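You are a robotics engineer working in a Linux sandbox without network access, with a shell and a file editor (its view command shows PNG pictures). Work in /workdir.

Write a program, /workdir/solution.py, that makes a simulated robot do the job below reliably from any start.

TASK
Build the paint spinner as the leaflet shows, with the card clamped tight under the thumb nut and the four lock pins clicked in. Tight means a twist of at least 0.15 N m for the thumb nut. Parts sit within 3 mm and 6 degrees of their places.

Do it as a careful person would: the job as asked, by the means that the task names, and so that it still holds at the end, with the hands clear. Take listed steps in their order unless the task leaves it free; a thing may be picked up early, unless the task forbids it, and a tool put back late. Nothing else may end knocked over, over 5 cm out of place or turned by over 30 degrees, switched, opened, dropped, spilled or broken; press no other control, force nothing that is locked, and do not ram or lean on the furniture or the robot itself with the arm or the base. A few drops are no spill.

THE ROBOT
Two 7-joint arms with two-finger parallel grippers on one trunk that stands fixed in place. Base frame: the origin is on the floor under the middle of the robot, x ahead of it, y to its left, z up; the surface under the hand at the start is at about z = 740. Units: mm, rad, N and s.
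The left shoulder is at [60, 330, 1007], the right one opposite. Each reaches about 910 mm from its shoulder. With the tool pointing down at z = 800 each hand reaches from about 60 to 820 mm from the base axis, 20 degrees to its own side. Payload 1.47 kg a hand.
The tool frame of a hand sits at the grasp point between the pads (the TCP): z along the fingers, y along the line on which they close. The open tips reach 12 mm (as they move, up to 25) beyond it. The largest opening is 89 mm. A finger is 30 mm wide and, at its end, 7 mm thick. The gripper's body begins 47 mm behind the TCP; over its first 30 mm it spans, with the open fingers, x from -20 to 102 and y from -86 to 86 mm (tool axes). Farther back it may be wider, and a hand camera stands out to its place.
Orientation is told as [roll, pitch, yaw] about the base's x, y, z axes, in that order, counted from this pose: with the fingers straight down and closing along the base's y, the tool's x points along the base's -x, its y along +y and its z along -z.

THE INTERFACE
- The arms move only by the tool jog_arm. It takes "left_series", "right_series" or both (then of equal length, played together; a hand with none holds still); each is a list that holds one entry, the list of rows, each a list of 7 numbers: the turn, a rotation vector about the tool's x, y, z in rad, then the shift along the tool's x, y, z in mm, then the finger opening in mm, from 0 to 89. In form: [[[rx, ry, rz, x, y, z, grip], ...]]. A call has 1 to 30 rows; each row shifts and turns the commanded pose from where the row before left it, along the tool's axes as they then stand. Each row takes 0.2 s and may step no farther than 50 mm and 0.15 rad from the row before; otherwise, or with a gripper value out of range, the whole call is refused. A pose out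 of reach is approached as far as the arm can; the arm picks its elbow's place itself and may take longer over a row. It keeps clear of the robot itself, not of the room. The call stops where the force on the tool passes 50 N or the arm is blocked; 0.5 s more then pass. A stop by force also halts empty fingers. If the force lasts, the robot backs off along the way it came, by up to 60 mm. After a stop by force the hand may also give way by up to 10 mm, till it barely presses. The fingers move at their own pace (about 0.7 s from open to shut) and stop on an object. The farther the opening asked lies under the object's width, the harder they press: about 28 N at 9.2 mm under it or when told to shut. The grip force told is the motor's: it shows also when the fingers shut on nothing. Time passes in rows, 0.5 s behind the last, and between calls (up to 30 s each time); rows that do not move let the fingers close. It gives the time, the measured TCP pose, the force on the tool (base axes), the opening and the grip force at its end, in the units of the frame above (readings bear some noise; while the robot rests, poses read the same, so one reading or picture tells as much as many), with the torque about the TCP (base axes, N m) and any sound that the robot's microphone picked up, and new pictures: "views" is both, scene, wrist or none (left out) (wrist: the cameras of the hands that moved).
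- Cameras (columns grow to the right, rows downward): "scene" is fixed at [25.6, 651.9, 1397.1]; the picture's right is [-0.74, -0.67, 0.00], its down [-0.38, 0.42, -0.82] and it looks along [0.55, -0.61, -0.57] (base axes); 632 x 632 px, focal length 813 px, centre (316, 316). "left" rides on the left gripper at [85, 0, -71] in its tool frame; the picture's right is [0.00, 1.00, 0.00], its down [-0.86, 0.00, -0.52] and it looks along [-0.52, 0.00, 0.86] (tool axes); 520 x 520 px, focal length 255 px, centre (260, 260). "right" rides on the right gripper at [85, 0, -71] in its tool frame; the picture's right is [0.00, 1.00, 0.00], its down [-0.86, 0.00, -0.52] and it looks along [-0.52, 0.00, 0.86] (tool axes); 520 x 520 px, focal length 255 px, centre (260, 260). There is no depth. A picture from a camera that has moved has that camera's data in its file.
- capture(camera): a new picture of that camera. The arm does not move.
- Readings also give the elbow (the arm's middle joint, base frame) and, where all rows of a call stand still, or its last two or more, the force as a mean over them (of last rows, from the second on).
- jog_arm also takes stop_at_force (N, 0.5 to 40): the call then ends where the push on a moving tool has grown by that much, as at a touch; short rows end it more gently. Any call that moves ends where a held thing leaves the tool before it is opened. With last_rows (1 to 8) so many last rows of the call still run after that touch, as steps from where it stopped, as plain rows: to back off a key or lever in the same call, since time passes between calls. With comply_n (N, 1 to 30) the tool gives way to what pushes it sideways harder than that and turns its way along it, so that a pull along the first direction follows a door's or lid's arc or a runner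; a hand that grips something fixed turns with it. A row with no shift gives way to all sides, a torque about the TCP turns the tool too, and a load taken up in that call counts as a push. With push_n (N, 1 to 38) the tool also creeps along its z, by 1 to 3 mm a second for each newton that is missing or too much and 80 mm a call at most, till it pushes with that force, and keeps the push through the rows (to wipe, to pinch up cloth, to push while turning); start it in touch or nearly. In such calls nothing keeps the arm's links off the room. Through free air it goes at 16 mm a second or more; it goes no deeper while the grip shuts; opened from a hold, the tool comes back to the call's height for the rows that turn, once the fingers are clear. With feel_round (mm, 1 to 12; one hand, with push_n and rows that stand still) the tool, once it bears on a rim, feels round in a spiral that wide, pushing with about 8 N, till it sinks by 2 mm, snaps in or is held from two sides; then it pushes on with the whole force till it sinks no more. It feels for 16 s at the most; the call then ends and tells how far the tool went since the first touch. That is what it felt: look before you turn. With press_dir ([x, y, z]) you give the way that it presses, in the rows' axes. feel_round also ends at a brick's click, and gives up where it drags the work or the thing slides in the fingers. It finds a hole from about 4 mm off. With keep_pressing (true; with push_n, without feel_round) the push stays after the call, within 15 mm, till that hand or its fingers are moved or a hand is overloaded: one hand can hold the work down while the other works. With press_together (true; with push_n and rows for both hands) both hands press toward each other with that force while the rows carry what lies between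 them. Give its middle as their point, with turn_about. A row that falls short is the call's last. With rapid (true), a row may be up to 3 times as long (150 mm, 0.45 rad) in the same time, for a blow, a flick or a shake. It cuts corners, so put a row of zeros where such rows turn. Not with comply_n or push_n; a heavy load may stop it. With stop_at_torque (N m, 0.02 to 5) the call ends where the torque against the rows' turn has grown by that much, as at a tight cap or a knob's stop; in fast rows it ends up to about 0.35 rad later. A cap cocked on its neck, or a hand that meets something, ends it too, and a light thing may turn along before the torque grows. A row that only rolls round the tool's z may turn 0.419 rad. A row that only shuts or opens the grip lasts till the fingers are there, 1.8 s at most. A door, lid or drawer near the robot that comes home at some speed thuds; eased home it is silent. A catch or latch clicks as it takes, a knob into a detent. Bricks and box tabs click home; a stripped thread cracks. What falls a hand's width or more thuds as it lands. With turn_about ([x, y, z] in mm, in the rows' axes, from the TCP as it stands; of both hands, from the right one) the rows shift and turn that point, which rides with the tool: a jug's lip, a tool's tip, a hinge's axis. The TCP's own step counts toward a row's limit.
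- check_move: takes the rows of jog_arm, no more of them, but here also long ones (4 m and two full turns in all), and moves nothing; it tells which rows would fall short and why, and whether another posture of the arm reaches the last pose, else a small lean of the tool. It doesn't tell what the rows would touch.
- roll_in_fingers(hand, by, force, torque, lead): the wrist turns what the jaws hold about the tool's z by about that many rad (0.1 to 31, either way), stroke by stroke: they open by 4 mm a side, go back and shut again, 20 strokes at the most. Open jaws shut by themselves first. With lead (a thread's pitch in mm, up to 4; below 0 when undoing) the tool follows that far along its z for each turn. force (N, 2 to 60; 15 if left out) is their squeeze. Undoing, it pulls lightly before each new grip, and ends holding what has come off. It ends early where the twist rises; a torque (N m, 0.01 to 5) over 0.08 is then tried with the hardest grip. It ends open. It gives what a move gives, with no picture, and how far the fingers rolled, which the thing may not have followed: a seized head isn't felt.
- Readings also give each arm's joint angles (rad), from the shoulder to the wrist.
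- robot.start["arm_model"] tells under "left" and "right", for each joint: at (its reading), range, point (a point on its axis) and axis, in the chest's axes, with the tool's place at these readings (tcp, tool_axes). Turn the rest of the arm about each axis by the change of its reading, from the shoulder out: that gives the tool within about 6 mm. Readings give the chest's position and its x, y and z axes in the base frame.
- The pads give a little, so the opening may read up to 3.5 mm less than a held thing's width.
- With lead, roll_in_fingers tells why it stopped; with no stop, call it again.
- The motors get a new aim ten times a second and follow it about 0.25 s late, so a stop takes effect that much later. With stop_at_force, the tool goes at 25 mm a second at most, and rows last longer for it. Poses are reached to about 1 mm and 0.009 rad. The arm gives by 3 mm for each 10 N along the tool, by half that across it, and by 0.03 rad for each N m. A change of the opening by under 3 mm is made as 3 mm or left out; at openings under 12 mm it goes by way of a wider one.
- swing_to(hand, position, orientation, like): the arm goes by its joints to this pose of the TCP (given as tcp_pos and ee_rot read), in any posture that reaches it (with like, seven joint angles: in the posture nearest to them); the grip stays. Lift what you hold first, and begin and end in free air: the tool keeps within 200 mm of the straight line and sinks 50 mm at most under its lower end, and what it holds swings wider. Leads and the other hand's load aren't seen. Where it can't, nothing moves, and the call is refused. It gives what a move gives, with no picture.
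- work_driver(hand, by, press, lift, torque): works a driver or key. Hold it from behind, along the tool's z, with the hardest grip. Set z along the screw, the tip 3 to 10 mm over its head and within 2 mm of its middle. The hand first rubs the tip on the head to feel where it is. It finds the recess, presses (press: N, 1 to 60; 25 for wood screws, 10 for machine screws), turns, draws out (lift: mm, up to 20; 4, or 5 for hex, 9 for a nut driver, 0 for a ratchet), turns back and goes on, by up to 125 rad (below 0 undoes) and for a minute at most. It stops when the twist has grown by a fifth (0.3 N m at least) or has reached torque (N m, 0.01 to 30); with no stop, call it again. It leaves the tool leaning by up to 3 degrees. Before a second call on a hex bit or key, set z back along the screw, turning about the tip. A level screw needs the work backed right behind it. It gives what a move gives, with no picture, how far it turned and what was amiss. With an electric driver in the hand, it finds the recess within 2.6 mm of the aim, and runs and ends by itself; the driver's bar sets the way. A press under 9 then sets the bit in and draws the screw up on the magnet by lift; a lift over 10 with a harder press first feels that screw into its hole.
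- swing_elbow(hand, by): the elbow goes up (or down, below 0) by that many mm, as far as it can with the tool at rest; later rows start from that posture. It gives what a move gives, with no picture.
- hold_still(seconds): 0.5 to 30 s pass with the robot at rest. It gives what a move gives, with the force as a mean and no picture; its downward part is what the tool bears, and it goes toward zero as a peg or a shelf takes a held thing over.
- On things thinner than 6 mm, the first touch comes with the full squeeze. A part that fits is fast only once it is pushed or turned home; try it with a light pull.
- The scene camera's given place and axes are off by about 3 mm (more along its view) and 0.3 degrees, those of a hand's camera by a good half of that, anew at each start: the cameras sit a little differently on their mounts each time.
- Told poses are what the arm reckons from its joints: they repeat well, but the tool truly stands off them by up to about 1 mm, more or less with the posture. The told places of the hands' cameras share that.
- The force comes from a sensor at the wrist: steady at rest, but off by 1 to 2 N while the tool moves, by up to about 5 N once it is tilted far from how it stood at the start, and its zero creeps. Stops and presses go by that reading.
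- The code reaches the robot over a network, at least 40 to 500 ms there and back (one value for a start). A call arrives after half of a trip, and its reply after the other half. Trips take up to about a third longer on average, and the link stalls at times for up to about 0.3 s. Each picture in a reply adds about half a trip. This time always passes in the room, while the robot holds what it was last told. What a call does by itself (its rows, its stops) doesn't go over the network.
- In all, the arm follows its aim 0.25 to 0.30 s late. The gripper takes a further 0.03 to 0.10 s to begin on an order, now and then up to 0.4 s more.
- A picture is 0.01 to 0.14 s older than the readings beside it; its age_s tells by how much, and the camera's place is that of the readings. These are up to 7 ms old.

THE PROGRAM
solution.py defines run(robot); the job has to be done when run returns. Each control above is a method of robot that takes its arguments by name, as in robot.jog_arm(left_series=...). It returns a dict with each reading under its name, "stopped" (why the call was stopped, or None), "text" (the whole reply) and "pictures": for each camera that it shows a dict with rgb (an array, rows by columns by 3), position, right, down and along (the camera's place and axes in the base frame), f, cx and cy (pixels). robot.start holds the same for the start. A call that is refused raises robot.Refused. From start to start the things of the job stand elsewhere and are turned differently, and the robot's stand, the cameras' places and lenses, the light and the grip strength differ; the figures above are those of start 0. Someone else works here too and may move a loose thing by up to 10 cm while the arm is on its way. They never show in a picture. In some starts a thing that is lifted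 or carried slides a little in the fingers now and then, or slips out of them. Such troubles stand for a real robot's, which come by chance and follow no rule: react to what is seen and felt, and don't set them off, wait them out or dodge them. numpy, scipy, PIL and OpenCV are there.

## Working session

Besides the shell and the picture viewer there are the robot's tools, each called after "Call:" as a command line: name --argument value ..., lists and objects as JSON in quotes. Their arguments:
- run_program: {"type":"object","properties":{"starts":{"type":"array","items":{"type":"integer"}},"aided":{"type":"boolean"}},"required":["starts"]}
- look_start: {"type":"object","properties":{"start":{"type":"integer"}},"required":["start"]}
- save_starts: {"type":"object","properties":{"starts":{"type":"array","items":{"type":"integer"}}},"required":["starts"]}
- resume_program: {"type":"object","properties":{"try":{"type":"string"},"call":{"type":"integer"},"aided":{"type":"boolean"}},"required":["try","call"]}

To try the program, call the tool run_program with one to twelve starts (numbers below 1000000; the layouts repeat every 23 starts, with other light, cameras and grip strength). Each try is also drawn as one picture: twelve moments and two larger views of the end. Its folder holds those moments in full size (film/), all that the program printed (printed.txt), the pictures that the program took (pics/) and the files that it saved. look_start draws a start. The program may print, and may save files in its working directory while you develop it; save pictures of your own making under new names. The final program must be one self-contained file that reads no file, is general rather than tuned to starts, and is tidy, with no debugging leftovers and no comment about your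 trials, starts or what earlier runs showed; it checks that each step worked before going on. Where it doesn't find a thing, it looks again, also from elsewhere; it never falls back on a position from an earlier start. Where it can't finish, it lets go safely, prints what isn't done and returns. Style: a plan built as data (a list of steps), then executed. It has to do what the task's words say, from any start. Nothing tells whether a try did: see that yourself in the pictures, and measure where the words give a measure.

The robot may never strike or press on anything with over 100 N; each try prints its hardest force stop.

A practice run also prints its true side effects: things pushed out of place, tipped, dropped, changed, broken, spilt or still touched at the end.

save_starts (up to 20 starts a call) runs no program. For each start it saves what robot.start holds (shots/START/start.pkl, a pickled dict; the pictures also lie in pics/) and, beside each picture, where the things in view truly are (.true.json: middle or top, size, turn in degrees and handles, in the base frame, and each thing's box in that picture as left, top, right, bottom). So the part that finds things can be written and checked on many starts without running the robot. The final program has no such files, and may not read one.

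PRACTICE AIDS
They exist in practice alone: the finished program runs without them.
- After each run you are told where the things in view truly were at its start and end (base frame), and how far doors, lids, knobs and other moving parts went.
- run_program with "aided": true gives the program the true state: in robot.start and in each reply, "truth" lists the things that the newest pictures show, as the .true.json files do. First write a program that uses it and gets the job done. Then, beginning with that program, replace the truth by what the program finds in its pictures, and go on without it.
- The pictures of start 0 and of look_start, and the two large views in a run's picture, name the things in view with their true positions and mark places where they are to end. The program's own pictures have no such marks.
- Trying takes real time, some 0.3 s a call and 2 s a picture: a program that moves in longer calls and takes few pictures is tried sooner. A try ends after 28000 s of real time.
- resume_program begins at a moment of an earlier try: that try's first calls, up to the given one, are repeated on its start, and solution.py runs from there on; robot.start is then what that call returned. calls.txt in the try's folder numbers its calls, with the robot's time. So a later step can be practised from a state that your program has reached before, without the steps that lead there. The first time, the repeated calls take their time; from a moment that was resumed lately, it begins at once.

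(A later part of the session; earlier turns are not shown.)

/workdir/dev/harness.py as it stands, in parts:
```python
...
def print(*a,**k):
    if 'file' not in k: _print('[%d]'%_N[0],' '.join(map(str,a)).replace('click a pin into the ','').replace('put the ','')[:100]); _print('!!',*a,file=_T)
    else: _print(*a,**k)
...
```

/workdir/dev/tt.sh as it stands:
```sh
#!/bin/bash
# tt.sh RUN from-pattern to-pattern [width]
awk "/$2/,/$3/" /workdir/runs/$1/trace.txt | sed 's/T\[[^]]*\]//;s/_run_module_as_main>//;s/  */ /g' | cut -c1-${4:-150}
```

Call:
run_program --starts '[17,19,21,22,3,8]' --aided true

```text
start 17: the program ran to its end; ended at 682 s after 429 calls; force stops 0; side effects: spinner collar is still touched; picture: runs/036_start17/film.png
truly, at the start (base frame, mm): spinner base middle [716.0, 47.0, 768.0], turned -19.0 degrees; drip tub middle [730.0, 346.0, 755.0], turned -2.0 degrees; thrust bearing middle [609.0, 458.0, 745.0], turned 162.0 degrees; spinner platter middle [565.0, 337.0, 757.0], turned 81.0 degrees; spin card middle [551.0, -66.0, 759.0], turned -101.0 degrees; splash collar middle [834.0, -149.0, 759.0], turned -156.0 degrees; thumb nut middle [670.0, -189.0, 747.0], turned -177.0 degrees; lock pin middle [657.0, 162.0, 747.0], turned -175.0 degrees; lock pin middle [594.0, -229.0, 747.0], turned -23.0 degrees; lock pin middle [653.0, 241.0, 747.0], turned 94.0 degrees; lock pin middle [575.0, 207.0, 747.0], turned 42.0 degrees; pin holder middle [555.0, 100.0, 748.0], turned -90.0 degrees; platter rest middle [555.0, 275.0, 749.0], turned -90.0 degrees; card rest middle [551.0, -66.0, 749.0], turned -101.0 degrees
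truly, at the end (base frame, mm): spinner base middle [504.0, -210.0, 768.0], turned -90.0 degrees; drip tub middle [504.0, -211.0, 777.0], turned 0.0 degrees; spinner platter middle [504.0, -210.0, 801.0], turned 21.0 degrees; spin card middle [503.0, -210.0, 802.0], turned -142.0 degrees; splash collar middle [423.0, -223.0, 992.0], turned 166.0 degrees; thumb nut middle [504.0, -210.0, 810.0], turned 151.0 degrees; lock pin middle [657.0, 162.0, 747.0], turned -175.0 degrees; lock pin middle [675.0, -342.0, 747.0], turned 90.0 degrees; lock pin middle [653.0, 241.0, 747.0], turned 94.0 degrees; lock pin middle [575.0, 207.0, 747.0], turned 42.0 degrees; pin holder middle [555.0, 100.0, 748.0], turned -90.0 degrees; card rest middle [549.0, -63.0, 749.0], turned -100.0 degrees; platter rest middle [555.0, 275.0, 749.0], turned -90.0 degrees
[426] splash collar on the tub: the collar does not go in
[426] splash collar on the tub: there is no room for the collar
[426] splash collar on the tub: there is no room for the collar
[426] splash collar on the tub: there is no room for the collar
[426] splash collar on the tub: there is no room for the collar
[426] there is no room for the collar
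[426] the right hand has no free way
[429] Not done: splash collar on the tub; far left lug; far right lug; near left lug; near right lug; take
calls 429 time 681.5

start 19: the program ran to its end; ended at 859 s after 549 calls; force stops 0; side effects: none; picture: runs/036_start19/film.png
truly, at the start (base frame, mm): spinner base middle [733.0, 91.0, 768.0], turned 103.0 degrees; drip tub middle [766.0, 319.0, 755.0], turned -54.0 degrees; thrust bearing middle [863.0, 130.0, 745.0], turned 129.0 degrees; spinner platter middle [571.0, 192.0, 758.0], turned 2.0 degrees; spin card middle [692.0, -110.0, 759.0], turned -93.0 degrees; splash collar middle [845.0, -158.0, 759.0], turned -103.0 degrees; thumb nut middle [582.0, -319.0, 747.0], turned 100.0 degrees; lock pin middle [557.0, 301.0, 747.0], turned 49.0 degrees; lock pin middle [593.0, -94.0, 747.0], turned -121.0 degrees; lock pin middle [701.0, -292.0, 747.0], turned -13.0 degrees; lock pin middle [550.0, -218.0, 747.0], turned 167.0 degrees
truly, at the end (base frame, mm): spinner base middle [549.0, -80.0, 768.0], turned 89.0 degrees; drip tub middle [548.0, -80.0, 777.0], turned -90.0 degrees; thrust bearing middle [551.0, -89.0, 786.0], turned 18.0 degrees; spinner platter middle [612.0, 473.0, 757.0], turned 2.0 degrees; spin card middle [692.0, -110.0, 759.0], turned -93.0 degrees; splash collar middle [845.0, -158.0, 759.0], turned -103.0 degrees; thumb nut middle [582.0, -319.0, 747.0], turned 100.0 degrees; lock pin middle [557.0, 301.0, 747.0], turned 49.0 degrees; lock pin middle [662.0, -374.0, 747.0], turned 90.0 degrees; lock pin middle [701.0, -292.0, 747.0], turned -13.0 degrees; lock pin middle [550.0, -218.0, 747.0], turned 167.0 degrees; platter rest middle [605.0,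 224.0, 749.0], turned -87.0 degrees; pin holder middle [605.0, 50.0, 748.0], turned -90.0 degrees; card rest middle [692.0, -110.0, 749.0], turned -93.0 degrees
[71] drip tub on the boss: the tub is not where it was
[186] bearing on the spindle: the bearing is not to be seen on the spinner
[280] bearing on the spindle: the bearing is not to be seen
[367] bearing on the spindle: the bearing is not to be seen
[456] bearing on the spindle: the bearing is not to be seen
[545] bearing on the spindle: the bearing is not to be seen
[548] Not done: bearing on the spindle; platter on the bearing; card on the stud; thumb nut on the stud; t
calls 548 time 859.0

start 21: the program ran to its end; ended at 1178 s after 684 calls; force stops 0; side effects: none; picture: runs/036_start21/film.png
truly, at the start (base frame, mm): spinner base middle [611.0, -34.0, 768.0], turned -67.0 degrees; drip tub middle [647.0, 173.0, 755.0], turned 169.0 degrees; thrust bearing middle [600.0, 335.0, 745.0], turned -98.0 degrees; spinner platter middle [434.0, 236.0, 757.0], turned 98.0 degrees; spin card middle [455.0, -211.0, 759.0], turned -115.0 degrees; splash collar middle [651.0, -329.0, 759.0], turned -17.0 degrees; thumb nut middle [375.0, -320.0, 747.0], turned 13.0 degrees; lock pin middle [358.0, -120.0, 747.0], turned 83.0 degrees; lock pin middle [422.0, 58.0, 747.0], turned 54.0 degrees; lock pin middle [412.0, -434.0, 747.0], turned -28.0 degrees; lock pin middle [468.0, -306.0, 747.0], turned -26.0 degrees; platter rest middle [455.0, 125.0, 749.0], turned -90.0 degrees; card rest middle [455.0, -211.0, 749.0], turned -115.0 degrees; pin holder middle [455.0, -50.0, 748.0], turned -90.0 degrees
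truly, at the end (base frame, mm): spinner base middle [540.0, 4.0, 768.0], turned -89.0 degrees; drip tub middle [540.0, 4.0, 777.0], turned -178.0 degrees; spinner platter middle [540.0, 4.0, 801.0], turned 82.0 degrees; spin card middle [540.0, 5.0, 802.0], turned -100.0 degrees; splash collar middle [540.0, 4.0, 806.0], turned 2.0 degrees; thumb nut middle [540.0, 4.0, 810.0], turned -49.0 degrees; lock pin middle [599.0, -52.0, 797.0], turned 48.0 degrees; lock pin middle [484.0, -55.0, 797.0], turned -43.0 degrees; lock pin middle [596.0, 63.0, 797.0], turned -43.0 degrees; lock pin middle [481.0, 59.0, 797.0], turned 20.0 degrees; platter rest middle [455.0, 125.0, 749.0], turned -90.0 degrees; card rest middle [455.0, -213.0, 749.0], turned -113.0 degrees; pin holder middle [455.0, -50.0, 748.0], turned -90.0 degrees
[513] near left lug: the fingers met something at the pin
[684] The paint spinner is built.
calls 684 time 1177.5

start 22: the program ran to its end; ended at 215 s after 134 calls; force stops 0; side effects: none; picture: runs/036_start22/film.png
truly, at the start (base frame, mm): spinner base middle [662.0, -3.0, 768.0], turned 97.0 degrees; drip tub middle [687.0, 225.0, 755.0], turned -2.0 degrees; thrust bearing middle [763.0, 351.0, 745.0], turned 63.0 degrees; spinner platter middle [500.0, 426.0, 757.0], turned -167.0 degrees; spin card middle [465.0, -90.0, 759.0], turned -89.0 degrees; splash collar middle [750.0, -204.0, 759.0], turned 61.0 degrees; thumb nut middle [569.0, -212.0, 747.0], turned -67.0 degrees; lock pin middle [789.0, 4.0, 747.0], turned -47.0 degrees; lock pin middle [430.0, 108.0, 747.0], turned -173.0 degrees; lock pin middle [429.0, -7.0, 747.0], turned -39.0 degrees; lock pin middle [496.0, -223.0, 747.0],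 turned 172.0 degrees; platter rest middle [505.0, 225.0, 749.0], turned -90.0 degrees; card rest middle [465.0, -90.0, 749.0], turned -89.0 degrees; pin holder middle [505.0, 50.0, 748.0], turned -90.0 degrees
truly, at the end (base frame, mm): spinner base middle [589.0, 0.0, 768.0], turned 90.0 degrees; drip tub middle [590.0, 0.0, 777.0], turned -1.0 degrees; thrust bearing middle [763.0, 351.0, 745.0], turned 63.0 degrees; spinner platter middle [500.0, 426.0, 757.0], turned -167.0 degrees; spin card middle [465.0, -90.0, 759.0], turned -89.0 degrees; splash collar middle [750.0, -204.0, 759.0], turned 61.0 degrees; thumb nut middle [569.0, -212.0, 747.0], turned -67.0 degrees; lock pin middle [789.0, 4.0, 747.0], turned -47.0 degrees; lock pin middle [430.0, 108.0, 747.0], turned -173.0 degrees; lock pin middle [429.0, -7.0, 747.0], turned -39.0 degrees; lock pin middle [496.0, -223.0, 747.0], turned 172.0 degrees; card rest middle [465.0, -90.0, 749.0], turned -89.0 degrees; platter rest middle [505.0, 225.0, 749.0], turned -90.0 degrees; pin holder middle [505.0, 50.0, 748.0], turned -90.0 degrees
[39] stand the base there: the right hand was stopped: stopped in row 4 (right hand): the held thing left
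[107] bearing on the spindle: the bearing is not where it was
[113] bearing on the spindle: the bearing is not where it was
[119] bearing on the spindle: the bearing is not where it was
[125] bearing on the spindle: the bearing is not where it was
[131] bearing on the spindle: the bearing is not where it was
[134] Not done: bearing on the spindle; platter on the bearing; card on the stud; thumb nut on the stud; t
calls 134 time 214.8

start 3: the program ran to its end; ended at 954 s after 640 calls; force stops 0; side effects: none; picture: runs/036_start3/film.png
truly, at the start (base frame, mm): spinner base middle [607.0, 115.0, 768.0], turned -11.0 degrees; drip tub middle [703.0, 304.0, 755.0], turned 2.0 degrees; thrust bearing middle [575.0, 447.0, 745.0], turned 50.0 degrees; spinner platter middle [499.0, 383.0, 757.0], turned 90.0 degrees; spin card middle [475.0, -138.0, 759.0], turned -118.0 degrees; splash collar middle [658.0, -142.0, 759.0], turned -32.0 degrees; thumb nut middle [526.0, -66.0, 747.0], turned -161.0 degrees; lock pin middle [383.0, 213.0, 747.0], turned 134.0 degrees; lock pin middle [368.0, -270.0, 747.0], turned 7.0 degrees; lock pin middle [708.0, 107.0, 747.0], turned -7.0 degrees; lock pin middle [393.0, 87.0, 747.0], turned -147.0 degrees; platter rest middle [455.0, 225.0, 749.0], turned -90.0 degrees; card rest middle [475.0, -138.0, 749.0], turned -118.0 degrees; pin holder middle [455.0, 50.0, 748.0], turned -90.0 degrees
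truly, at the end (base frame, mm): spinner base middle [555.0, 51.0, 768.0], turned 0.0 degrees; drip tub middle [555.0, 51.0, 777.0], turned 0.0 degrees; spinner platter middle [555.0, 51.0, 801.0], turned 45.0 degrees; spin card middle [555.0, 50.0, 802.0], turned -143.0 degrees; splash collar middle [555.0, 51.0, 806.0], turned 0.0 degrees; thumb nut middle [555.0, 51.0, 810.0], turned 122.0 degrees; lock pin middle [497.0, 107.0, 797.0], turned 35.0 degrees; lock pin middle [613.0, -6.0, 797.0], turned 45.0 degrees; lock pin middle [498.0, -7.0, 797.0], turned -28.0 degrees; lock pin middle [612.0, 108.0, 797.0], turned -45.0 degrees; card rest middle [475.0, -141.0, 749.0], turned -117.0 degrees; platter rest middle [455.0, 225.0, 749.0], turned -90.0 degrees; pin holder middle [455.0, 50.0, 748.0], turned -90.0 degrees
[640] The paint spinner is built.
calls 640 time 954.3

start 8: the program ran to its end; ended at 1483 s after 864 calls; force stops 0; side effects: none; picture: runs/036_start8/film.png
truly, at the start (base frame, mm): spinner base middle [660.0, 29.0, 768.0], turned -91.0 degrees; drip tub middle [704.0, 231.0, 755.0], turned 51.0 degrees; thrust bearing middle [628.0, 385.0, 745.0], turned 92.0 degrees; spinner platter middle [516.0, 354.0, 757.0], turned -172.0 degrees; spin card middle [523.0, -137.0, 759.0], turned -101.0 degrees; splash collar middle [793.0, -130.0, 759.0], turned -102.0 degrees; thumb nut middle [586.0, -309.0, 747.0], turned 122.0 degrees; lock pin middle [515.0, 163.0, 747.0], turned -26.0 degrees; lock pin middle [517.0, 28.0, 747.0], turned 88.0 degrees; lock pin middle [459.0, 45.0, 747.0], turned 78.0 degrees; lock pin middle [784.0, 69.0, 747.0], turned -32.0 degrees; platter rest middle [555.0, 225.0, 749.0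], turned -90.0 degrees; card rest middle [523.0, -137.0, 749.0], turned -101.0 degrees; pin holder middle [555.0, 50.0, 748.0], turned -90.0 degrees
truly, at the end (base frame, mm): spinner base middle [639.0, 2.0, 768.0], turned -89.0 degrees; drip tub middle [638.0, 2.0, 777.0], turned 1.0 degrees; spinner platter middle [638.0, 1.0, 801.0], turned 143.0 degrees; spin card middle [639.0, 1.0, 802.0], turned -109.0 degrees; splash collar middle [638.0, 2.0, 806.0], turned -89.0 degrees; thumb nut middle [638.0, 1.0, 810.0], turned 115.0 degrees; lock pin middle [695.0, 60.0, 797.0], turned -46.0 degrees; lock pin middle [594.0, 208.0, 751.0], turned -74.0 degrees; lock pin middle [580.0, 58.0, 797.0], turned 71.0 degrees; card rest middle [523.0, -140.0, 749.0], turned -98.0 degrees; platter rest middle [555.0, 225.0, 749.0], turned -90.0 degrees; pin holder middle [555.0, 50.0, 748.0], turned -90.0 degrees
[52] stand the base there: the base is not where it was
[430] far left lug: the far left pin is not in its hole
[564] far left lug: the far left pin is not in its hole
[760] near left lug: the pin stood on its head
[861] near right lug: no hand can get at a pin
[861] near right lug: no hand can get at a pin
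[861] near right lug: no hand can get at a pin
[861] near right lug: no hand can get at a pin
[861] near right lug: no hand can get at a pin
[864] Not done: near right lug; take the hands away
calls 864 time 1483.1
```

```bash
cd /workdir; dev/tt.sh 036_start17 'STEP 9' 'end 9' 160 | grep -v "settle" | sed 's/q\[[^]]*\]//' | head -50
```

```text
== STEP 9 put the splash collar on the tub (call 328)
 329 544s l travel>swing_over>follow p[ 505.1 -113. 950.9] w0.0 F[ 0. -0.1 0.2]  
 330 547s l travel>swing_over>swing p[499.8 420.4 960.4] w0.0 F[ 0. -0.3 0. ]  
 331 549s l park>travel>follow p[500. 420. 960.3] w0.0 F[ 0. -0.2 0. ]  
 332 552s r take>travel>follow p[ 776.2 -115.3 827.8] w21.7 F[ 0.4 -0.7 0.6]  
 look #40 call 334 right 
 fit measure collar p[ 833.5 -148.66 740. ] moved [-0.9 0.94 0. ] turned 0.1 tilt 0.0 q0.96 err [-0.5 0.3 0.4] tilt0 dyaw -0.6
 fit measure collar p[ 833.5 -148.66 740. ] moved [-0.02 -0.1 0. ] turned 0.1 tilt 0.0 q0.96 err [-0.5 0.3 0.3] tilt0 dyaw -0.6
 336 558s r seat>take p[ 791. -101. 791.3] w21.7 F[ 0.2 -1. 0.8]  
 339 561s r seat>take>set_grip p[ 790.3 -100.6 790. ] w5.2 F[ 0.4 -0.5 0.8]  
 look #41 call 341 right 
 fit note_load collar p[ 837.15 -145.41 742.57] moved [3.72 3.17 2.57] turned 0.0 tilt 0.0 q0.59 err [ 0.2 -0.4 -0.1] tilt2 dyaw -4.6
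 342 564s r seat>take>shift p[ 789.7 -100.3 811.9] w5.2 F[ 0.9 -0.9 -0.2]  
 343 567s r seat>travel>follow p[ 563.8 -185.1 885.3] w5.2 F[ 0.7 -0.1 0. ]  
 look #42 call 345 right 
 fit <genexpr> collar p[ 623.69 -160.05 840.01] moved [-0.17 -0.04 2.08] turned 0.0 tilt 0.4 q0.70 err [0.6 0.1 2.4] tilt3 dyaw -3.9
 fit <genexpr> collar p[ 623.71 -160.05 839.49] moved [-0.15 -0.04 4.56] turned 0.0 tilt 0.4 q0.69 err [0.7 0.1 1.8] tilt3 dyaw -3.9
 fit <genexpr> collar p[ 623.72 -160.05 839.38] moved [-0.15 -0.04 7.45] turned 0.0 tilt 0.4 q0.69 err [0.7 0.1 1.7] tilt3 dyaw -3.9
 fit <genexpr> collar p[ 623.72 -160.05 839.29] moved [-0.15 -0.04 10.37] turned 0.0 tilt 0.4 q0.66 err [0.7 0.1 1.6] tilt3 dyaw -3.9
 fit follow_spinner tub p[ 503.2 -209.95 762. ] moved [-0.99 0.35 0. ] turned 0.1 tilt 0.0 q0.58 err [-0.8 0.1 0. ] tilt0 dyaw 0.2
 346 571s r seat>travel>follow p[ 443.5 -235.3 881.9] w5.2 F[ 0.8 -0.3 -0.3]  
 347 573s r seat p[ 444.1 -234.9 845.9] w5.2 F[0.6 0. 0.1]  
 look #43 call 349 right 
 fit <genexpr> collar p[ 503.99 -210.08 800.31] moved [ 0.18 0.03 -0.6 ] turned 0.0 tilt 0.4 q0.69 err [ 0.9 -0. 0.7] tilt3 dyaw -3.8
 fit <genexpr> collar p[ 503.99 -210.08 800.29] moved [0.17 0.03 2.38] turned 0.0 tilt 0.4 q0.69 err [ 0.9 -0. 0.6] tilt3 dyaw -3.8
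 fit <genexpr> collar p[ 504. -210.07 800.27] moved [0.15 0.02 5.36] turned 0.0 tilt 0.4 q0.69 err [ 0.9 -0. 0.6] tilt3 dyaw -3.8
 fit <genexpr> collar p[ 504. -210.07 800.24] moved [0.14 0.02 8.34] turned 0.0 tilt 0.4 q0.69 err [ 0.9 -0. 0.6] tilt3 dyaw -3.8
 352 579s r seat>lower_in>shift p[ 443.6 -234.9 837.2] w5.2 F[ 0.5 -0.1 0.7]  stopped in row 10 (right hand): F; 
 look #44 call 354 right 
 fit <genexpr> collar p[ 502.81 -209.77 790.55] moved [ 0.09 0.01 -0.79] turned 0.0 tilt 0.5 q0.66 err [-0. 0.3 0.9] tilt2 dyaw -3.8
 fit <genexpr> collar p[ 502.81 -209.77 790.52] moved [0.11 0.02 2.17] turned 0.0 tilt 0.5 q0.65 err [-0. 0.3 0.9] tilt2 dyaw -3.8
 fit <genexpr> collar p[ 502.81 -209.77 790.5 ] moved [0.13 0.03 5.15] turned 0.0 tilt 0.5 q0.65 err [-0. 0.3 0.8] tilt2 dyaw -3.8
 fit <genexpr> collar p[ 502.81 -209.77 790.47] moved [0.15 0.04 8.12] turned 0.0 tilt 0.5 q0.65 err [-0. 0.3 0.8] tilt2 dyaw -3.8
 355 582s r seat>lower_in>shift p[ 442.9 -234.9 841.3] w5.2 F[ 0.7 -0.1 -0.3]  
 358 586s r seat>lower_in>shift p[ 443.8 -234.5 838. ] w5.2 F[1. 0. 0.7]  stopped in row 8 (right hand): F; 
 look #45 call 360 right 
 fit <genexpr> collar p[ 503.33 -209.19 792.39] moved [ 0.17 0.04 -0.17] turned 0.0 tilt 0.2 q0.75 err [ 0.4 -0.2 1.7] tilt3 dyaw -3.8
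 fit <genexpr> collar p[ 503.33 -209.19 792.17] moved [0.17 0.04 2.62] turned 0.0 tilt 0.2 q0.72 err [ 0.4 -0.2 1.5] tilt3 dyaw -3.8
 fit <genexpr> collar p[ 503.34 -209.19 792.1 ] moved [0.17 0.05 5.54] turned 0.0 tilt 0.2 q0.71 err [ 0.4 -0.2 1.4] tilt3 dyaw -3.8
 fit <genexpr> collar p[ 503.34 -209.19 792.06] moved [0.18 0.05 8.5 ] turned 0.0 tilt 0.2 q0.71 err [ 0.4 -0.2 1.4] tilt3 dyaw -3.8
 361 588s r seat>lower_in>shift p[ 443.2 -234.3 841.9] w5.2 F[ 0.8 -0.1 -0.3]  
 364 593s r seat>lower_in>shift p[ 444.3 -236.1 837.4] w5.2 F[ 0.7 -0.1 1.1]  stopped in row 13 (right hand): F; 
 look #46 call 366 right 
 fit <genexpr> collar p[ 503.98 -211.24 791.41] moved [ 0.18 0.03 -0.48] turned 0.0 tilt 0.5 q0.73 err [-0. -0.1 0.8] tilt3 dyaw -3.8
 fit <genexpr> collar p[ 503.99 -211.23 791.38] moved [0.19 0.03 2.49] turned 0.0 tilt 0.5 q0.72 err [-0. -0.1 0.7] tilt3 dyaw -3.8
 fit <genexpr> collar p[ 503.99 -211.23 791.32] moved [0.19 0.03 5.43] turned 0.0 tilt 0.5 q0.72 err [-0. -0.1 0.7] tilt3 dyaw -3.8
 fit <genexpr> collar p[ 503.99 -211.23 791.3 ] moved [0.19 0.03 8.4 ] turned 0.0 tilt 0.5 q0.72 err [-0. -0.1 0.6] tilt3 dyaw -3.8
 367 596s r seat>lower_in>shift p[ 444. -236.1 841.5] w5.2 F[ 0.5 0.1 -0.3]  
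 371 601s r seat>lower_in>shift p[ 442.9 -235.4 837.9] w5.2 F[ 1. -0.1 0.2]  stopped in row 8 (right hand): F; 
 look #47 call 373 right 
```

```bash
cd /workdir; dev/tt.sh 036_start19 'STEP 4' 'not to be seen on' 160 | sed 's/q\[[^]]*\]//' | tail -48
```

```text
 156 238s l seat>lower_in>shift p[546.4 -72.9 822.8] w23.7 F[-0.4 0.9 0.2]  stopped in row 8 (left hand): F; 
 look #26 call 158 left 
 fit <genexpr> bearing p[548.62 -79.17 796.9 ] moved [-0. 0. 0.43] turned 0.0 tilt 0.2 q0.15 err [-0.4 -0.2 1.9] tilt15
 fit <genexpr> bearing p[548.63 -79.17 794.17] moved [0.01 0. 0.7 ] turned 0.0 tilt 0.2 q0.11 err [-0.4 -0.2 -0.8] tilt15
 fit <genexpr> bearing p[548.62 -79.17 790.79] moved [0. 0. 0.32] turned 0.0 tilt 0.2 q0.05 err [-0.4 -0.2 -4.2] tilt15
 fit <genexpr> bearing p[548.61 -79.18 787.44] moved [-0. 0. -0.03] turned 0.0 tilt 0.2 q0.09 err [-0.4 -0.2 -7.6] tilt15
 159 241s l seat>lower_in>shift p[547.2 -73.2 826.6] w23.7 F[-0.4 0.6 -0.1]  
 160 242s l seat>lower_in>settle p[544. -74. 825.5] w23.7 F[-0.4 0.5 0.1]  
 161 243s l seat>lower_in>settle p[545.3 -74.5 826. ] w23.7 F[-0.1 0.7 -0.3]  
 162 247s l seat>lower_in>shift p[545.1 -73.2 823.7] w23.7 F[-0.1 1.4 0.1]  
 163 249s l seat>lower_in>shift p[546.4 -73.3 820.9] w23.7 F[ 0.9 1.1 -0.6]  stopped in row 5 (left hand): F; 
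 look #27 call 165 left 
 fit <genexpr> bearing p[548.1 -79.08 794.82] moved [-0. 0. 0.25] turned 0.0 tilt 0.1 q0.04 err [ 0.1 -0.1 1.8] tilt14
 fit <genexpr> bearing p[548.09 -79.08 791.51] moved [-0. 0. -0.06] turned 0.0 tilt 0.1 q0.05 err [ 0.1 -0.1 -1.5] tilt14
 fit <genexpr> bearing p[548.08 -79.08 788.34] moved [-0.01 -0. -0.23] turned 0.0 tilt 0.1 q0.03 err [ 0.1 -0.1 -4.7] tilt14
 fit <genexpr> bearing p[548.07 -79.09 785.27] moved [-0.01 -0. -0.3 ] turned 0.0 tilt 0.1 q0.04 err [ 0.1 -0.1 -7.7] tilt14
 fit check_load bearing p[547.63 -77.95 794.63] moved [-0.47 1.12 0.06] turned 0.2 tilt 0.3 q0.29 err [-0.4 1. 1.6] tilt14
 166 252s l seat>lower_in>shift p[546.4 -73.3 826. ] w23.7 F[-0.1 1.1 -0.2]  
 167 253s l seat>lower_in>settle p[546.3 -75.6 825. ] w23.7 F[-0.2 1.1 -0.2]  
 168 255s l seat>lower_in>shift p[545.6 -75.5 825. ] w23.7 F[-0.2 1. 1.2]  stopped in row 10 (left hand): F; 
 look #28 call 170 left 
 fit <genexpr> bearing p[547.53 -81.37 798.79] moved [0.01 0.01 0.52] turned 0.0 tilt 0.2 q0.09 err [0.5 0.6 1.8] tilt13
 fit <genexpr> bearing p[547.53 -81.37 795.43] moved [0.01 0.01 0.16] turned 0.0 tilt 0.2 q0.09 err [ 0.5 0.6 -1.6] tilt13
 fit <genexpr> bearing p[547.52 -81.37 792.37] moved [0.01 0.01 0.1 ] turned 0.0 tilt 0.2 q0.08 err [ 0.5 0.6 -4.6] tilt13
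 fit <genexpr> bearing p[547.52 -81.37 789.3 ] moved [0.01 0.01 0.03] turned 0.0 tilt 0.2 q0.11 err [ 0.5 0.6 -7.7] tilt13
 fit check_load bearing p[547.07 -80.03 800.63] moved [-0.46 1.34 2.36] turned 1.4 tilt 1.4 q0.33 err [0.1 1.8 3.6] tilt13
 171 258s l seat>lower_in>shift p[545.8 -75.3 828.5] w23.7 F[-0.4 0.6 0.1]  
 172 259s l seat>lower_in>settle p[545.7 -73. 823.1] w23.7 F[-0.5 1.5 0.2]  
 173 262s l seat>lower_in>shift p[545.8 -72.7 822.6] w23.7 F[0.5 1.5 0.3]  stopped in row 7 (left hand): F; 
 look #29 call 175 left 
 fit <genexpr> bearing p[547.21 -77.9 798.2 ] moved [-0.01 -0.01 -0.35] turned 0.0 tilt 0.2 q0.29 err [-0.8 1.1 3.2] tilt14
 fit <genexpr> bearing p[547.21 -77.9 795.69] moved [-0.01 -0. 0.14] turned 0.0 tilt 0.2 q0.30 err [-0.8 1.1 0.7] tilt14
 fit <genexpr> bearing p[547.21 -77.9 792.51] moved [ 0. -0. -0.04] turned 0.0 tilt 0.2 q0.24 err [-0.8 1.1 -2.5] tilt14
 fit <genexpr> bearing p[547.21 -77.9 789.98] moved [ 0.01 -0. 0.43] turned 0.0 tilt 0.2 q0.22 err [-0.8 1.1 -5. ] tilt14
 176 265s l seat>lower_in>shift p[545.9 -72.8 826.9] w23.7 F[-0.3 0.8 -0.3]  
 177 266s l seat>lower_in>settle p[547.4 -75.4 824.3] w23.7 F[-1.4 2.2 3.4]  
 178 267s l seat>lower_in>settle p[547.5 -75.6 824.2] w23.7 F[-1.1 2.5 3.4]  
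 179 268s l seat>lower_in>settle p[547.9 -76.1 823.5] w23.7 F[-1. 2.1 3.6]  
 180 269s l seat>lower_in>settle p[547.8 -76.1 823.5] w23.7 F[-0.5 1.1 4. ]  
 181 273s l seat>lower_in>shift p[547.9 -77.3 818.5] w23.7 F[-0.4 1.4 5.8]  
 182 277s l seat>lower_in>shift p[547.9 -77.8 802.9] w23.1 F[-0.9 1.2 1.2]  stopped in row 19 (left hand): F; 
 183 279s l seat>let_go>set_grip p[548. -77.7 802.8] w33.3 F[-0.4 0.8 0.2]  
 184 280s l seat>let_go>shift p[548. -77.7 848.3] w33.3 F[-0.1 0.8 0.1]  
 look #30 call 186 left 
 fit follow_spinner tub p[548.34 -80.06 762. ] moved [ 0.23 -0.26 0. ] turned 0.1 tilt 0.0 q0.92 err [ 0.3 -0.1 0. ] tilt0 dyaw -0.4
 fit follow_boss boss p[548.6 -80.56 740. ] moved [ 0.26 -0.5 0. ] turned 0.4 tilt 0.0 q0.80
 fit confirm bearing p[548.7 -81.31 774.03] moved [ 0.1 -0.75 0.03] turned 0.0 tilt 0.0 q0.10 err [-2.3 7.7 -7. ] tilt90
!! put the bearing on the spindle: the bearing is not to be seen on the spinner
```

```bash
cd /workdir; dev/tt.sh 036_start19 'STEP 4' 'not to be seen on' 160 | sed 's/q\[[^]]*\]//' | grep -v settle | head -32; dev/tt.sh 036_start22 'STEP 4' 'end 4' 160 | sed 's/q\[[^]]*\]//' | head -18
```

```text
== STEP 4 put the bearing on the spindle (call 95)
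 96 160s l take>travel>follow p[779. 97.7 807.7] w33.9 F[ 0.5 0.7 -0.1]  
 97 161s l take>travel>follow p[836.6 125.5 799.4] w33.9 F[0.2 0.3 0.1]  
 98 162s l take>travel>follow p[836.5 125.9 798.9] w33.9 F[ 0.2 0.5 -0.2]  
 look #19 call 100 left 
 fit measure bearing p[863.15 129.59 740. ] moved [-3.45 -3.86 0. ] turned 0.0 tilt 0.0 q0.94 err [ 0.2 -0.4 0. ] tilt0
 fit measure bearing p[863.16 129.59 740. ] moved [0.48 0.38 0. ] turned 0.0 tilt 0.0 q0.94 err [ 0.2 -0.4 0. ] tilt0
 105 171s l seat>take p[857.4 127.7 770.6] w33.9 F[ 0.2 0.4 -0.2]  
 106 172s l seat>take>set_grip p[857.4 127.9 770.6] w24.0 F[ 0.3 0.6 -0.2]  
 look #20 call 108 left 
 fit note_load bearing p[863.38 129.37 740.14] moved [ 0.19 -0.08 0.14] turned 0.0 tilt 0.0 q0.24 err [ 0.4 -0.6 0.1] tilt0
 109 175s l seat>take>shift p[857.8 128.5 792.4] w24.0 F[ 0.4 0.5 -0.2]  
 110 176s l travel>swing_over>follow p[857.7 128.5 800.1] w24.0 F[ 0.2 0.6 -0.7]  
 111 178s l travel>swing_over>follow p[857.8 128.4 800.5] w24.0 F[ 0.5 0.5 -0.6]  left hand out of reach, approached as far as t
 112 179s l travel>swing_over>follow p[830. 128.1 816. ] w24.0 F[ 0.4 0.4 -0.1]  
 113 180s l travel>swing_over>follow p[774. 128.3 845.2] w24.0 F[ 0.4 0.2 -0.1]  
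 114 182s l travel>swing_over>follow p[718.9 127.9 875.8] w24.0 F[ 0.2 0.2 -0.2]  
 115 183s l travel>swing_over>follow p[663.2 128.3 904.7] w24.0 F[ 0.3 0.6 -0.3]  
 116 184s l travel>swing_over>follow p[607.7 128.6 935.8] w24.0 F[ 0.5 0.5 -0.3]  
 117 186s l travel>swing_over>follow p[580.2 128.1 950.5] w24.0 F[ 0.3 0.5 -0.3]  
 118 187s l seat>travel>follow p[580.3 128. 950.5] w24.0 F[ 0.3 0.3 -0.4]  
 119 189s l seat>travel>follow p[574.6 96.7 938.3] w24.0 F[ 0.1 0.7 -0.3]  
 120 190s l seat>travel>follow p[570.2 65.6 925.6] w24.0 F[-0.2 0.9 0. ]  
 121 192s l seat>travel>follow p[564.8 35. 914.2] w24.0 F[-0.2 0.6 -0.1]  
 122 194s l seat>travel>follow p[559.9 4.7 902.3] w24.0 F[-0.3 0.8 -0.1]  
 123 195s l seat>travel>follow p[554.1 -26.7 890. ] w24.0 F[-0.2 0.6 -0.4]  
 124 196s l seat>travel>follow p[550. -58.7 878.1] w24.0 F[-0.3 0.7 -0.2]  
 125 198s l seat>travel>follow p[546.8 -73.1 871.6] w24.0 F[-0.5 0.7 -0.1]  
 look #21 call 127 left 
 fit <genexpr> bearing p[548.32 -78.76 845.09] moved [0.02 0.01 4.18] turned 0.0 tilt 0.2 q0.26 err [0.3 0.3 4.1] tilt0
 fit <genexpr> bearing p[548.34 -78.75 843.67] moved [0.06 0.03 5.76] turned 0.0 tilt 0.2 q0.25 err [0.3 0.3 2.7] tilt0
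 fit <genexpr> bearing p[548.27 -78.78 835.56] moved [0.01 0. 0.64] turned 0.0 tilt 0.2 q0.02 err [ 0.3 0.2 -5.4] tilt0
== STEP 4 put the bearing on the spindle (call 101)
 102 164s l take>travel>follow p[755.5 353.5 798.1] w34.1 F[-0.3 -0.3 -0.5]  
 look #19 call 104 left 
 fit measure bearing p[762.83 351.48 740. ] moved [-1.45 -1.31 0. ] turned 0.0 tilt 0.0 q0.26 err [-0.2 0.5 0. ] tilt0
 fit measure bearing p[762.8 351.48 740. ] moved [-0.24 0.41 0. ] turned 0.0 tilt 0.0 q0.26 err [-0.2 0.5 0. ] tilt0
 105 169s l sight>travel>follow p[659.1 353.2 949.5] w34.1 F[-0.4 -0.6 -0.5]  
 look #20 call 107 left 
!! put the bearing on the spindle: the bearing is not where it was
 108 173s l take>travel>follow p[754.2 351.6 798. ] w34.1 F[-0.3 -0.2 -0.2]  
 look #21 call 110 left 
 fit measure bearing p[763.12 351.93 740. ] moved [-0.35 0.03 0. ] turned 0.0 tilt 0.0 q0.19 err [0.1 0.9 0. ] tilt0
 fit measure bearing p[763.12 351.98 740. ] moved [0.27 0.08 0. ] turned 0.0 tilt 0.0 q0.19 err [0.1 1. 0. ] tilt0
 111 177s l sight>travel>follow p[660. 351.9 950.3] w34.1 F[-0.5 0.1 -0.1]  
 look #22 call 113 left 
!! put the bearing on the spindle: the bearing is not where it was
 114 182s l take>travel>follow p[754.3 351.9 797.9] w34.1 F[-0.2 -0.4 -0.3]  
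 look #23 call 116 left 
 fit measure bearing p[762.72 351.6 740. ] moved [-0.78 0.14 0. ] turned 0.0 tilt 0.0 q0.18 err [-0.3 0.6 0. ] tilt0
```

```bash
cd /workdir; dev/tt.sh 036_start8 'STEP 10' 'not in its hole' 170 | sed 's/q\[[^]]*\]//' | sed -n '/stand_pin>travel/,$p' | head -70
```

```text
 396 657s l stand_pin>travel>follow p[704.2 61.3 878.7] w13.9 F[-0.2 -0.7 0.4]  
 397 662s r touch_lug>travel>follow p[578.2 -60.8 860.4] w22.1 F[-0.5 0.4 0.2]  
 look #52 call 399 right 
 fit follow_spinner collar p[640.64 0.77 787. ] moved [-0.09 -0.07 0. ] turned 0.1 tilt 0.0 q0.85 err [-0.4 -0.2 0.4] tilt0 dyaw -0.5
 400 665s r stand_pin>touch_lug>set_grip p[578.8 -61.5 861.1] w0.0 F[-0.4 0.1 0.3]  
 401 666s r stand_pin>touch_lug>settle p[578.2 -62.3 824. ] w0.0 F[-0.4 0.2 0.5]  
 403 670s r stand_pin>touch_lug>shift p[577.9 -62.4 820.4] w0.0 F[-0.6 0. 0.9]  stopped in row 9 (right hand): F; 
 look #53 call 405 left 
 fit <genexpr> pin p[698.94 56. 852.04] moved [ 0.02 -0.02 0.11] turned 0.0 tilt 90.0 q0.92 err [-0.1 0. 1.7] tilt1 dyaw 66.4
 fit <genexpr> pin p[698.94 56. 851.99] moved [ 0.01 -0.01 3.05] turned 0.0 tilt 90.0 q0.92 err [-0.1 0. 1.6] tilt1 dyaw 66.4
 fit <genexpr> pin p[698.93 56.01 845.93] moved [0. 0. 0.] turned 0.0 tilt 90.0 q0.00 err [-0.1 0. -4.4] tilt1 dyaw 66.4
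 fit <genexpr> pin p[698.94 56. 842.93] moved [0. 0. 0.] turned 0.0 tilt 90.0 q0.00 err [-0.1 0. -7.4] tilt1 dyaw 66.4
 fit follow_spinner collar p[640.45 -0.16 787. ] moved [-0.19 -0.93 0. ] turned 0.1 tilt 0.0 q0.78 err [-0.6 -1.2 0.4] tilt0 dyaw -0.6
 406 673s l lock>stand_pin p[704.2 60.5 844.3] w13.9 F[ 0. -0.7 0.2]  
 look #54 call 408 left 
 fit <genexpr> pin p[699.14 55.9 816.59] moved [ 0. -0. 0.26] turned 0.0 tilt 89.9 q0.92 err [ 0.1 -0.1 1.2] tilt1 dyaw 107.2
 fit <genexpr> pin p[699.14 55.89 816.51] moved [-0. 0. 3.17] turned 0.0 tilt 89.9 q0.92 err [ 0.1 -0.1 1.2] tilt1 dyaw 107.2
 fit <genexpr> pin p[699.16 55.88 810.33] moved [0. 0. 0.] turned 0.0 tilt 89.9 q0.00 err [ 0.2 -0.1 -5. ] tilt1 dyaw 107.2
 fit <genexpr> pin p[699.16 55.87 807.33] moved [0. 0. 0.] turned 0.0 tilt 89.9 q0.00 err [ 0.2 -0.1 -8. ] tilt1 dyaw 107.2
 fit follow_spinner collar p[640.89 0.49 787. ] moved [0.44 0.65 0. ] turned 0.1 tilt 0.0 q0.80 err [-0.1 -0.5 0.4] tilt0 dyaw -0.5
 409 676s l lock>stand_pin>settle p[705.4 61. 837.3] w13.9 F[ 0.2 -0.6 0.2]  
 410 677s l lock>stand_pin>settle p[705.3 61.1 835.6] w13.9 F[ 0.2 -0.7 0.4]  
 412 680s l stand_pin>bear_down>move_together p[704.5 60.8 834.9] w13.9 F[ 0. -0.7 0.3]  
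 412 680s r stand_pin>bear_down>move_together p[578.1 -62.3 820.4] w0.0 F[-0.3 0.1 2.7]  
 413 682s l stand_pin>bear_down>move_together p[705.3 61.1 833.8] w13.9 F[ 0.1 -0.6 0.2]  
 413 682s r stand_pin>bear_down>move_together p[578. -62.3 820.3] w0.0 F[-0.2 0.1 2.9]  
 414 684s l stand_pin>bear_down>move_together p[705.2 61.1 831.8] w13.9 F[ 0.1 -0.7 0.4]  
 414 684s r stand_pin>bear_down>move_together p[578. -62.2 820.4] w0.0 F[-0.3 0.2 3. ]  
 415 686s l stand_pin>bear_down>move_together p[705.3 61. 831.6] w13.9 F[ 0.5 -0.6 1.9]  
 415 686s r stand_pin>bear_down>move_together p[578.1 -62.2 820.5] w0.0 F[-0.7 -0.2 3.8]  
 416 688s l stand_pin>bear_down>move_together p[705.2 61. 831.5] w13.9 F[ 0.1 -1.4 4.5]  
 416 688s r stand_pin>bear_down>move_together p[578. -62.2 820.4] w0.0 F[-0.1 0. 3.1]  
 417 690s l stand_pin>bear_down>move_together p[705.1 61. 831.5] w13.9 F[ 0.8 -0.7 6.3]  
 417 690s r stand_pin>bear_down>move_together p[577.8 -62.3 820.4] w0.0 F[ 0.4 -0.1 4.4]  
 418 692s l stand_pin>bear_down>move_together p[705.2 61.3 831.5] w13.9 F[-0.7 0. 9.8]  
 418 692s r stand_pin>bear_down>move_together p[577.9 -62.3 820.5] w0.0 F[-1.9 -0.4 6.6]  
 419 694s l stand_pin>bear_down>move_together p[705.2 61.4 831.4] w13.9 F[-0.9 -0.5 11.8]  
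 419 694s r stand_pin>bear_down>move_together p[578. -62.4 820.5] w0.0 F[-0.6 0.3 7. ]  
 420 696s l stand_pin>bear_down>move_together p[705.3 61.2 831.4] w13.9 F[-0.4 0. 13.9]  
 420 696s r stand_pin>bear_down>move_together p[578. -62.4 820.5] w0.0 F[-0.4 0.4 7. ]  
 421 698s l stand_pin>bear_down>move_together p[705.2 61. 831.4] w13.9 F[ 0.6 -0.3 16.7]  
 421 698s r stand_pin>bear_down>move_together p[578.1 -62.5 820.4] w0.0 F[-2. -0.6 10.3]  
 422 700s l stand_pin>bear_down>move_together p[705.1 61.2 831.4] w13.9 F[ 0.9 -1. 18.5]  
 422 700s r stand_pin>bear_down>move_together p[578. -62.5 820.5] w0.0 F[-0.1 0.4 9.3]  
 423 702s l stand_pin>bear_down>move_together p[705.2 61.3 831.3] w13.9 F[-0.8 -0.5 21.2]  
 423 702s r stand_pin>bear_down>move_together p[578.1 -62.5 820.5] w0.0 F[ 0.4 0.8 11.6]  
 424 704s l stand_pin>bear_down>move_together p[704.9 61.5 831.3] w13.9 F[ 0.4 -0.6 23.7]  
 424 704s r stand_pin>bear_down>move_together p[578. -62.4 820.5] w0.0 F[-0.3 0.3 13.2]  
 425 706s l stand_pin>bear_down>move_together p[704.9 61.3 829.4] w13.9 F[ 0.6 -0.9 24.3]  
 425 706s r stand_pin>bear_down>move_together p[578.2 -62.6 820.4] w0.0 F[-0.8 -0.4 15.1]  
 426 708s l stand_pin>ease_off>move_together p[704.4 61.5 829.5] w13.9 F[ 0.5 -1.2 3.2]  
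 426 708s r stand_pin>ease_off>move_together p[577.9 -62.6 820.5] w0.0 F[-0.6 -0.2 1.2]  
 427 709s l stand_pin>let_go>set_grip p[704.6 62.5 828.1] w23.5 F[ 0. -0.8 0.2]  
 428 710s l stand_pin>let_go>shift p[704.2 62.2 857.9] w23.5 F[ 0.2 -0.7 0.3]  
 look #55 call 430 left 
 fit follow_spinner collar p[640.23 0.17 787. ] moved [-0.66 -0.33 0. ] turned 0.2 tilt 0.0 q0.65 err [-0.8 0.2 0.4] tilt0 dyaw -0.7
 fit touch_lug pin p[698.72 55.8 802.28] moved [-0.13 -0.17 0.56] turned 0.1 tilt 89.8 q0.17 err [ 3.7 -4.2 1.9] tilt46 dyaw 151.6
!! click a pin into the far left lug: the far left pin is not in its hole
```

```bash
cd /workdir; cat dev/t_pin.py | head -30; cat > dev/t_pin2.py <<'EOF'
import sys,re,glob
import numpy as np
for f in sorted(glob.glob('/workdir/runs/'+sys.argv[1]+'/trace.txt')):
    out=None
    for l in open(f):
        if l.startswith('== STEP'): lug=''.join(w[0] for w in l.split()[-5:-3]); side=l.split()[-4][0]
        m=re.match(r'\s+(\d+) \d+s ([lr]) (\S+) p\[([^\]]*)\] w\S+ F\[([^\]]*)\]',l)
        if m and m[2]==side and 'stand_pin>' in m[3] and ('bear_down' in m[3] or 'feel_round' in m[3] or 'let_go>set' in m[3]):
            z=float(m[4].split()[2]); F=float(m[5].split()[2])
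            if out is None: out=[]; z0=None
            if 'feel_round' in m[3]: out.append('SPIRAL')
            elif 'let_go' in m[3]: out.append('go %.1f'%(z-z0 if z0 else 0))
            else:
                if z0 is None and F>2.5: z0=z; out.append('%.1f:'%z); last=0
                if z0 is not None and (abs(z-z0-last)>0.5 or 'snap' in l): out.append('%.1f@%d%s'%(z-z0,F,'*' if 'snap' in l else '')); last=z-z0
        if out is not None and (l.startswith('== end') or l.startswith('!!')):
            print(f.split('/')[-2][1:].replace('start',''),lug,' '.join(out)[:130],'FAIL' if l.startswith('!!') else ''); out=None
EOF
python3 dev/t_pin2.py '03[356]*'
```

```text
import sys,re,glob
for f in sorted(glob.glob('/workdir/runs/'+sys.argv[1]+'/trace.txt')):
    L=open(f).read().split('\n'); print(f.split('/')[-2]); i=0
    while i<len(L):
        m=re.match(r'\s+(\d+) \d+s ([lr]) lock>stand_pin>settle p\[([^\]]*)\]',L[i])
        if m and 'stand_pin>settle' not in L[i+1]:
            side=m[2]; z0=float(m[3].split()[2]); out=[]
            e=[l for l in L[i-14:i] if ' pin p' in l and 'q0.00' not in l][-1:]; c=[l for l in L[i-4:i] if 'collar p' in l][-1:]
            err=lambda e:re.search(r'err (\[[^\]]*\])',e[0])[1].replace('  ',' ') if e else ''
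            i+=1
            while 'bear_down' in L[i] or 'ease_off' in L[i] or 'feel_round' in L[i] or 'let_go' in L[i] or 'touch_lug' in L[i] or 'look' in L[i] or 'fit ' in L[i]:
                k=re.match(r'\s+\d+ \d+s ([lr]) (\S+) p\[([^\]]*)\] w\S+ F\[([^\]]*)\]',L[i])
                if k and k[1]==side:
                    F=float(k[4].split()[2])
                    if 'bear' in k[2] and F>1.5: out.append('%.1f:%.0f%s'%(z0-float(k[3].split()[2]),F,'*' if 'snap' in L[i] else ''))
                    if 'let_go>shift' in k[2]: out.append('|')
                    if 'feel_round' in k[2]: out.append('~')
                i+=1
            print(' ',m[1],side,'z%.1f'%z0,'pin',err(e),'col',err(c),' '.join(out[:int(sys.argv[2])]),'FAIL' if L[i].startswith('!!') else '')
        else: i+=1
33_1 fl 834.0: -0.7@16 -2.4@18 -3.1@24 -5.7@24 -7.2@25 go -8.7 
33_1 fr 833.6: -0.8@5 -1.7@5 -2.5@7 -3.4@11 -6.9@12* go -5.2 
33_1 nl 834.0: -0.7@5 -1.4@7 -3.6@10 -4.6@18 -5.2@23 -6.6@25 go -7.8 
33_1 nr 832.3: -1.3@7 -2.4@8 -3.3@12 -4.0@15 -8.2@15* go -8.8 
33_10 fl 831.7: -0.9@6 -2.7@8 -3.5@14 -4.2@18 -5.4@22 go -6.1 
33_10 fr 833.1: -0.8@5 -1.5@8 -2.8@7 -3.4@13 -4.2@18 -4.9@22 -9.3@19* go -11.0 
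33_10 nl 830.7: -0.8@3 -1.9@5 -2.9@8 -3.5@10 -6.2@10 go -6.3 
33_10 nr 831.2: -0.9@6 -1.6@8 -2.7@9 -3.6@15 -4.5@20 -8.5@19* go -10.0 
33_13 fl 833.2: -0.8@6 -1.4@7 -2.8@8 -3.7@13 -4.5@16 -8.6@17* go -10.9 
33_13 fr 832.9: -0.8@4 -1.9@5 -2.5@7 -3.4@10 -5.5@12 -7.9@12* go -6.5 
33_13 nl 832.6: -2.1@7 -2.9@12 -4.1@17 -8.4@16* go -9.6 
33_13 nr 831.4: -0.7@5 -2.1@6 -2.9@11 -3.6@14 -7.3@13* go -7.5 
33_14 fl 830.4: -1.2@9 -2.3@13 -6.3@13* go -6.4 
33_14 fr 833.6: -1.2@7 -2.3@7 -3.4@12 -4.0@16 -8.4@16* go -9.8 
33_14 nl 833.5: -1.0@5 -2.7@5 -3.9@10 -4.7@13 -8.9@12* go -10.6 
33_14 nr 833.5: -0.6@6 -2.2@6 -3.2@11 -7.7@12* go -8.6 
33_15 fl 831.8: -0.6@12 -2.4@11 -3.2@20 -4.2@22 -5.5@24 go -5.5 
33_15 fr 832.3: -1.3@7 -2.4@9 -3.3@13 -4.2@17 -8.9@17* go -10.1 
33_15 nl 833.8: -0.6@6 -2.6@7 -3.2@13 -4.1@18 -8.5@17* go -9.6 
33_7 fl 834.8: -0.9@4 -3.1@12 -3.7@15 -4.4@20 -5.2@22 -7.4@24 -9.1@25 go -10.9 
33_7 fr 832.7: -1.5@5 -2.7@10 -3.5@14 -6.9@11* go -7.1 
33_7 nl 834.9: -1.1@6 -2.3@10 -3.4@11 -4.0@14 -4.7@20 -5.5@22 -7.1@24 go -8.8 
33_7 nr 832.2: -1.3@3 -2.2@6 -2.8@8 -3.4@10 -6.8@8* go -7.0 
33_9 fl 834.5: -0.9@6 -1.6@8 -3.2@10 -3.8@14 -4.8@20 -8.5@17* go -8.4 
33_9 fr 834.5: -1.3@5 -2.1@6 -3.3@7 -4.3@12 -5.1@14 -9.2@14* go -10.5 
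33_9 nl 833.2: -0.8@8 -2.3@10 -3.1@18 -3.8@20 -4.8@23 -6.5@24 go -6.5 
33_9 nr 834.0: -0.8@5 -2.9@8 -3.8@12 -4.7@18 -5.5@21 -9.1@18* go -10.2 
35_12 fl 832.9: -0.6@5 -2.3@6 -3.1@11 -3.8@13 -8.5@12* go -9.9 
35_12 fr 833.3: -2.8@9 -3.5@12 -4.3@16 -9.1@15* go -9.1 
35_12 nl 833.9: -1.2@4 -2.0@6 -3.2@7 -4.0@9 -4.9@15 -9.1@12* go -10.0 
35_12 nr 834.7: -1.2@5 -2.5@9 -3.9@10 -4.6@16 -5.2@19 -10.1@18* go -10.0 
35_16 fl 832.9: -0.7@9 -2.4@13 -3.2@18 -3.8@20 -5.0@23 go -7.3 
35_16 fr 833.3: -0.9@6 -1.7@8 -3.3@9 -4.2@17 -4.9@23 -6.5@23 go -7.9 
35_16 nl 832.0: -0.6@4 -1.9@6 -2.6@9 -3.7@12 -4.3@16 -8.2@13* go -8.1 
35_16 nr 832.8: -0.8@6 -2.7@9 -3.4@14 -4.3@19 -6.5@23 go -6.6 
35_18 fl 830.5: -0.9@3 -2.1@7 -3.1@12 -6.9@11* go -7.0 
35_18 fr 834.2: -4.0@11 -4.6@17 -9.3@17* go -11.7 
35_18 nl 833.5: -0.7@4 -1.4@6 -3.6@9 -4.3@15 -5.0@19 -6.2@24 -7.8@24 go -9.3 
35_18 nr 833.5: -0.9@6 -2.8@7 -3.7@13 -4.4@18 -9.4@16* go -10.6 
35_20 fl 833.8: -2.6@6 -3.8@8 -4.7@11 -8.0@10* go -9.5 
35_20 fr 831.7: -1.4@4 -2.6@8 -3.4@10 -6.0@10 go -7.5 
35_20 nl 834.2: -0.7@4 -1.3@8 -3.0@8 -3.7@13 -4.4@18 -5.0@21 -5.8@22 -6.9@24 -12.1@19* go -13.4 
35_20 nr 832.5: -1.1@6 -2.1@9 -3.0@13 -7.4@13* go -8.6 
35_7 fl 835.1: -0.6@14 -3.2@21 -6.9@22 -8.3@23 -9.3@24 go -10.0 
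35_7 fr 834.0: -0.6@9 -2.7@9 -3.4@10 -4.4@12 -7.5@11* go -7.8 
35_7 nl 833.4: -0.9@7 -3.2@9 -4.1@16 -4.8@22 -6.6@24 go -6.8 
35_7 nr 831.6: -1.5@4 -2.3@7 -3.0@9 -6.5@7* go -7.8 
36_21 fl 832.5: -2.1@11 -3.1@17 -4.4@22 -7.8@18* go -9.1 
36_21 fr 831.8: -2.2@8 -2.8@11 -3.6@16 -4.7@20 -8.3@17* go -9.0 
36_21 nl 832.9: -0.7@4 -2.8@8 -3.7@15 -4.6@20 -7.1@22 go -8.2 
36_21 nr 831.5: -0.7@5 -2.0@8 -2.7@10 -3.3@14 -7.1@12* go -7.2 
36_3 fl 832.8: -3.1@14 -4.4@19 -9.4@21* go -10.6 
36_3 fr 832.7: -0.9@6 -2.4@7 -3.1@12 -4.1@16 -4.7@20 -9.2@19* go -10.8 
36_3 nl 832.8: -0.9@6 -2.5@6 -3.4@10 -4.4@15 -5.2@18 -9.0@15* go -8.7 
36_3 nr 833.6: -0.6@5 -2.3@6 -3.1@11 -4.5@16 -8.1@13* go -8.9 
36_8 fl 831.5: -2.1@24 go -3.4 FAIL
36_8 fl 837.4: -0.7@15 -1.4@30 SPIRAL -2.7@20 -3.3@31 SPIRAL -3.9@23 SPIRAL SPIRAL -4.7@35 SPIRAL -5.5@25 -6.9@26 -9.6@25 -11.2@27 -14.0@2 FAIL
36_8 fl 832.3: SPIRAL SPIRAL -0.9@8 -2.3@12 -3.0@21 -7.8@20* go -9.6 
36_8 fr 833.4: -0.7@5 -2.0@6 -3.0@10 -4.0@14 -4.8@16 -7.9@13* go -9.5 
36_8 nl 834.2: -1.2@8 -2.9@9 -3.7@14 -4.4@20 -5.3@23 -6.4@23 -11.1@19* go -11.9 
```

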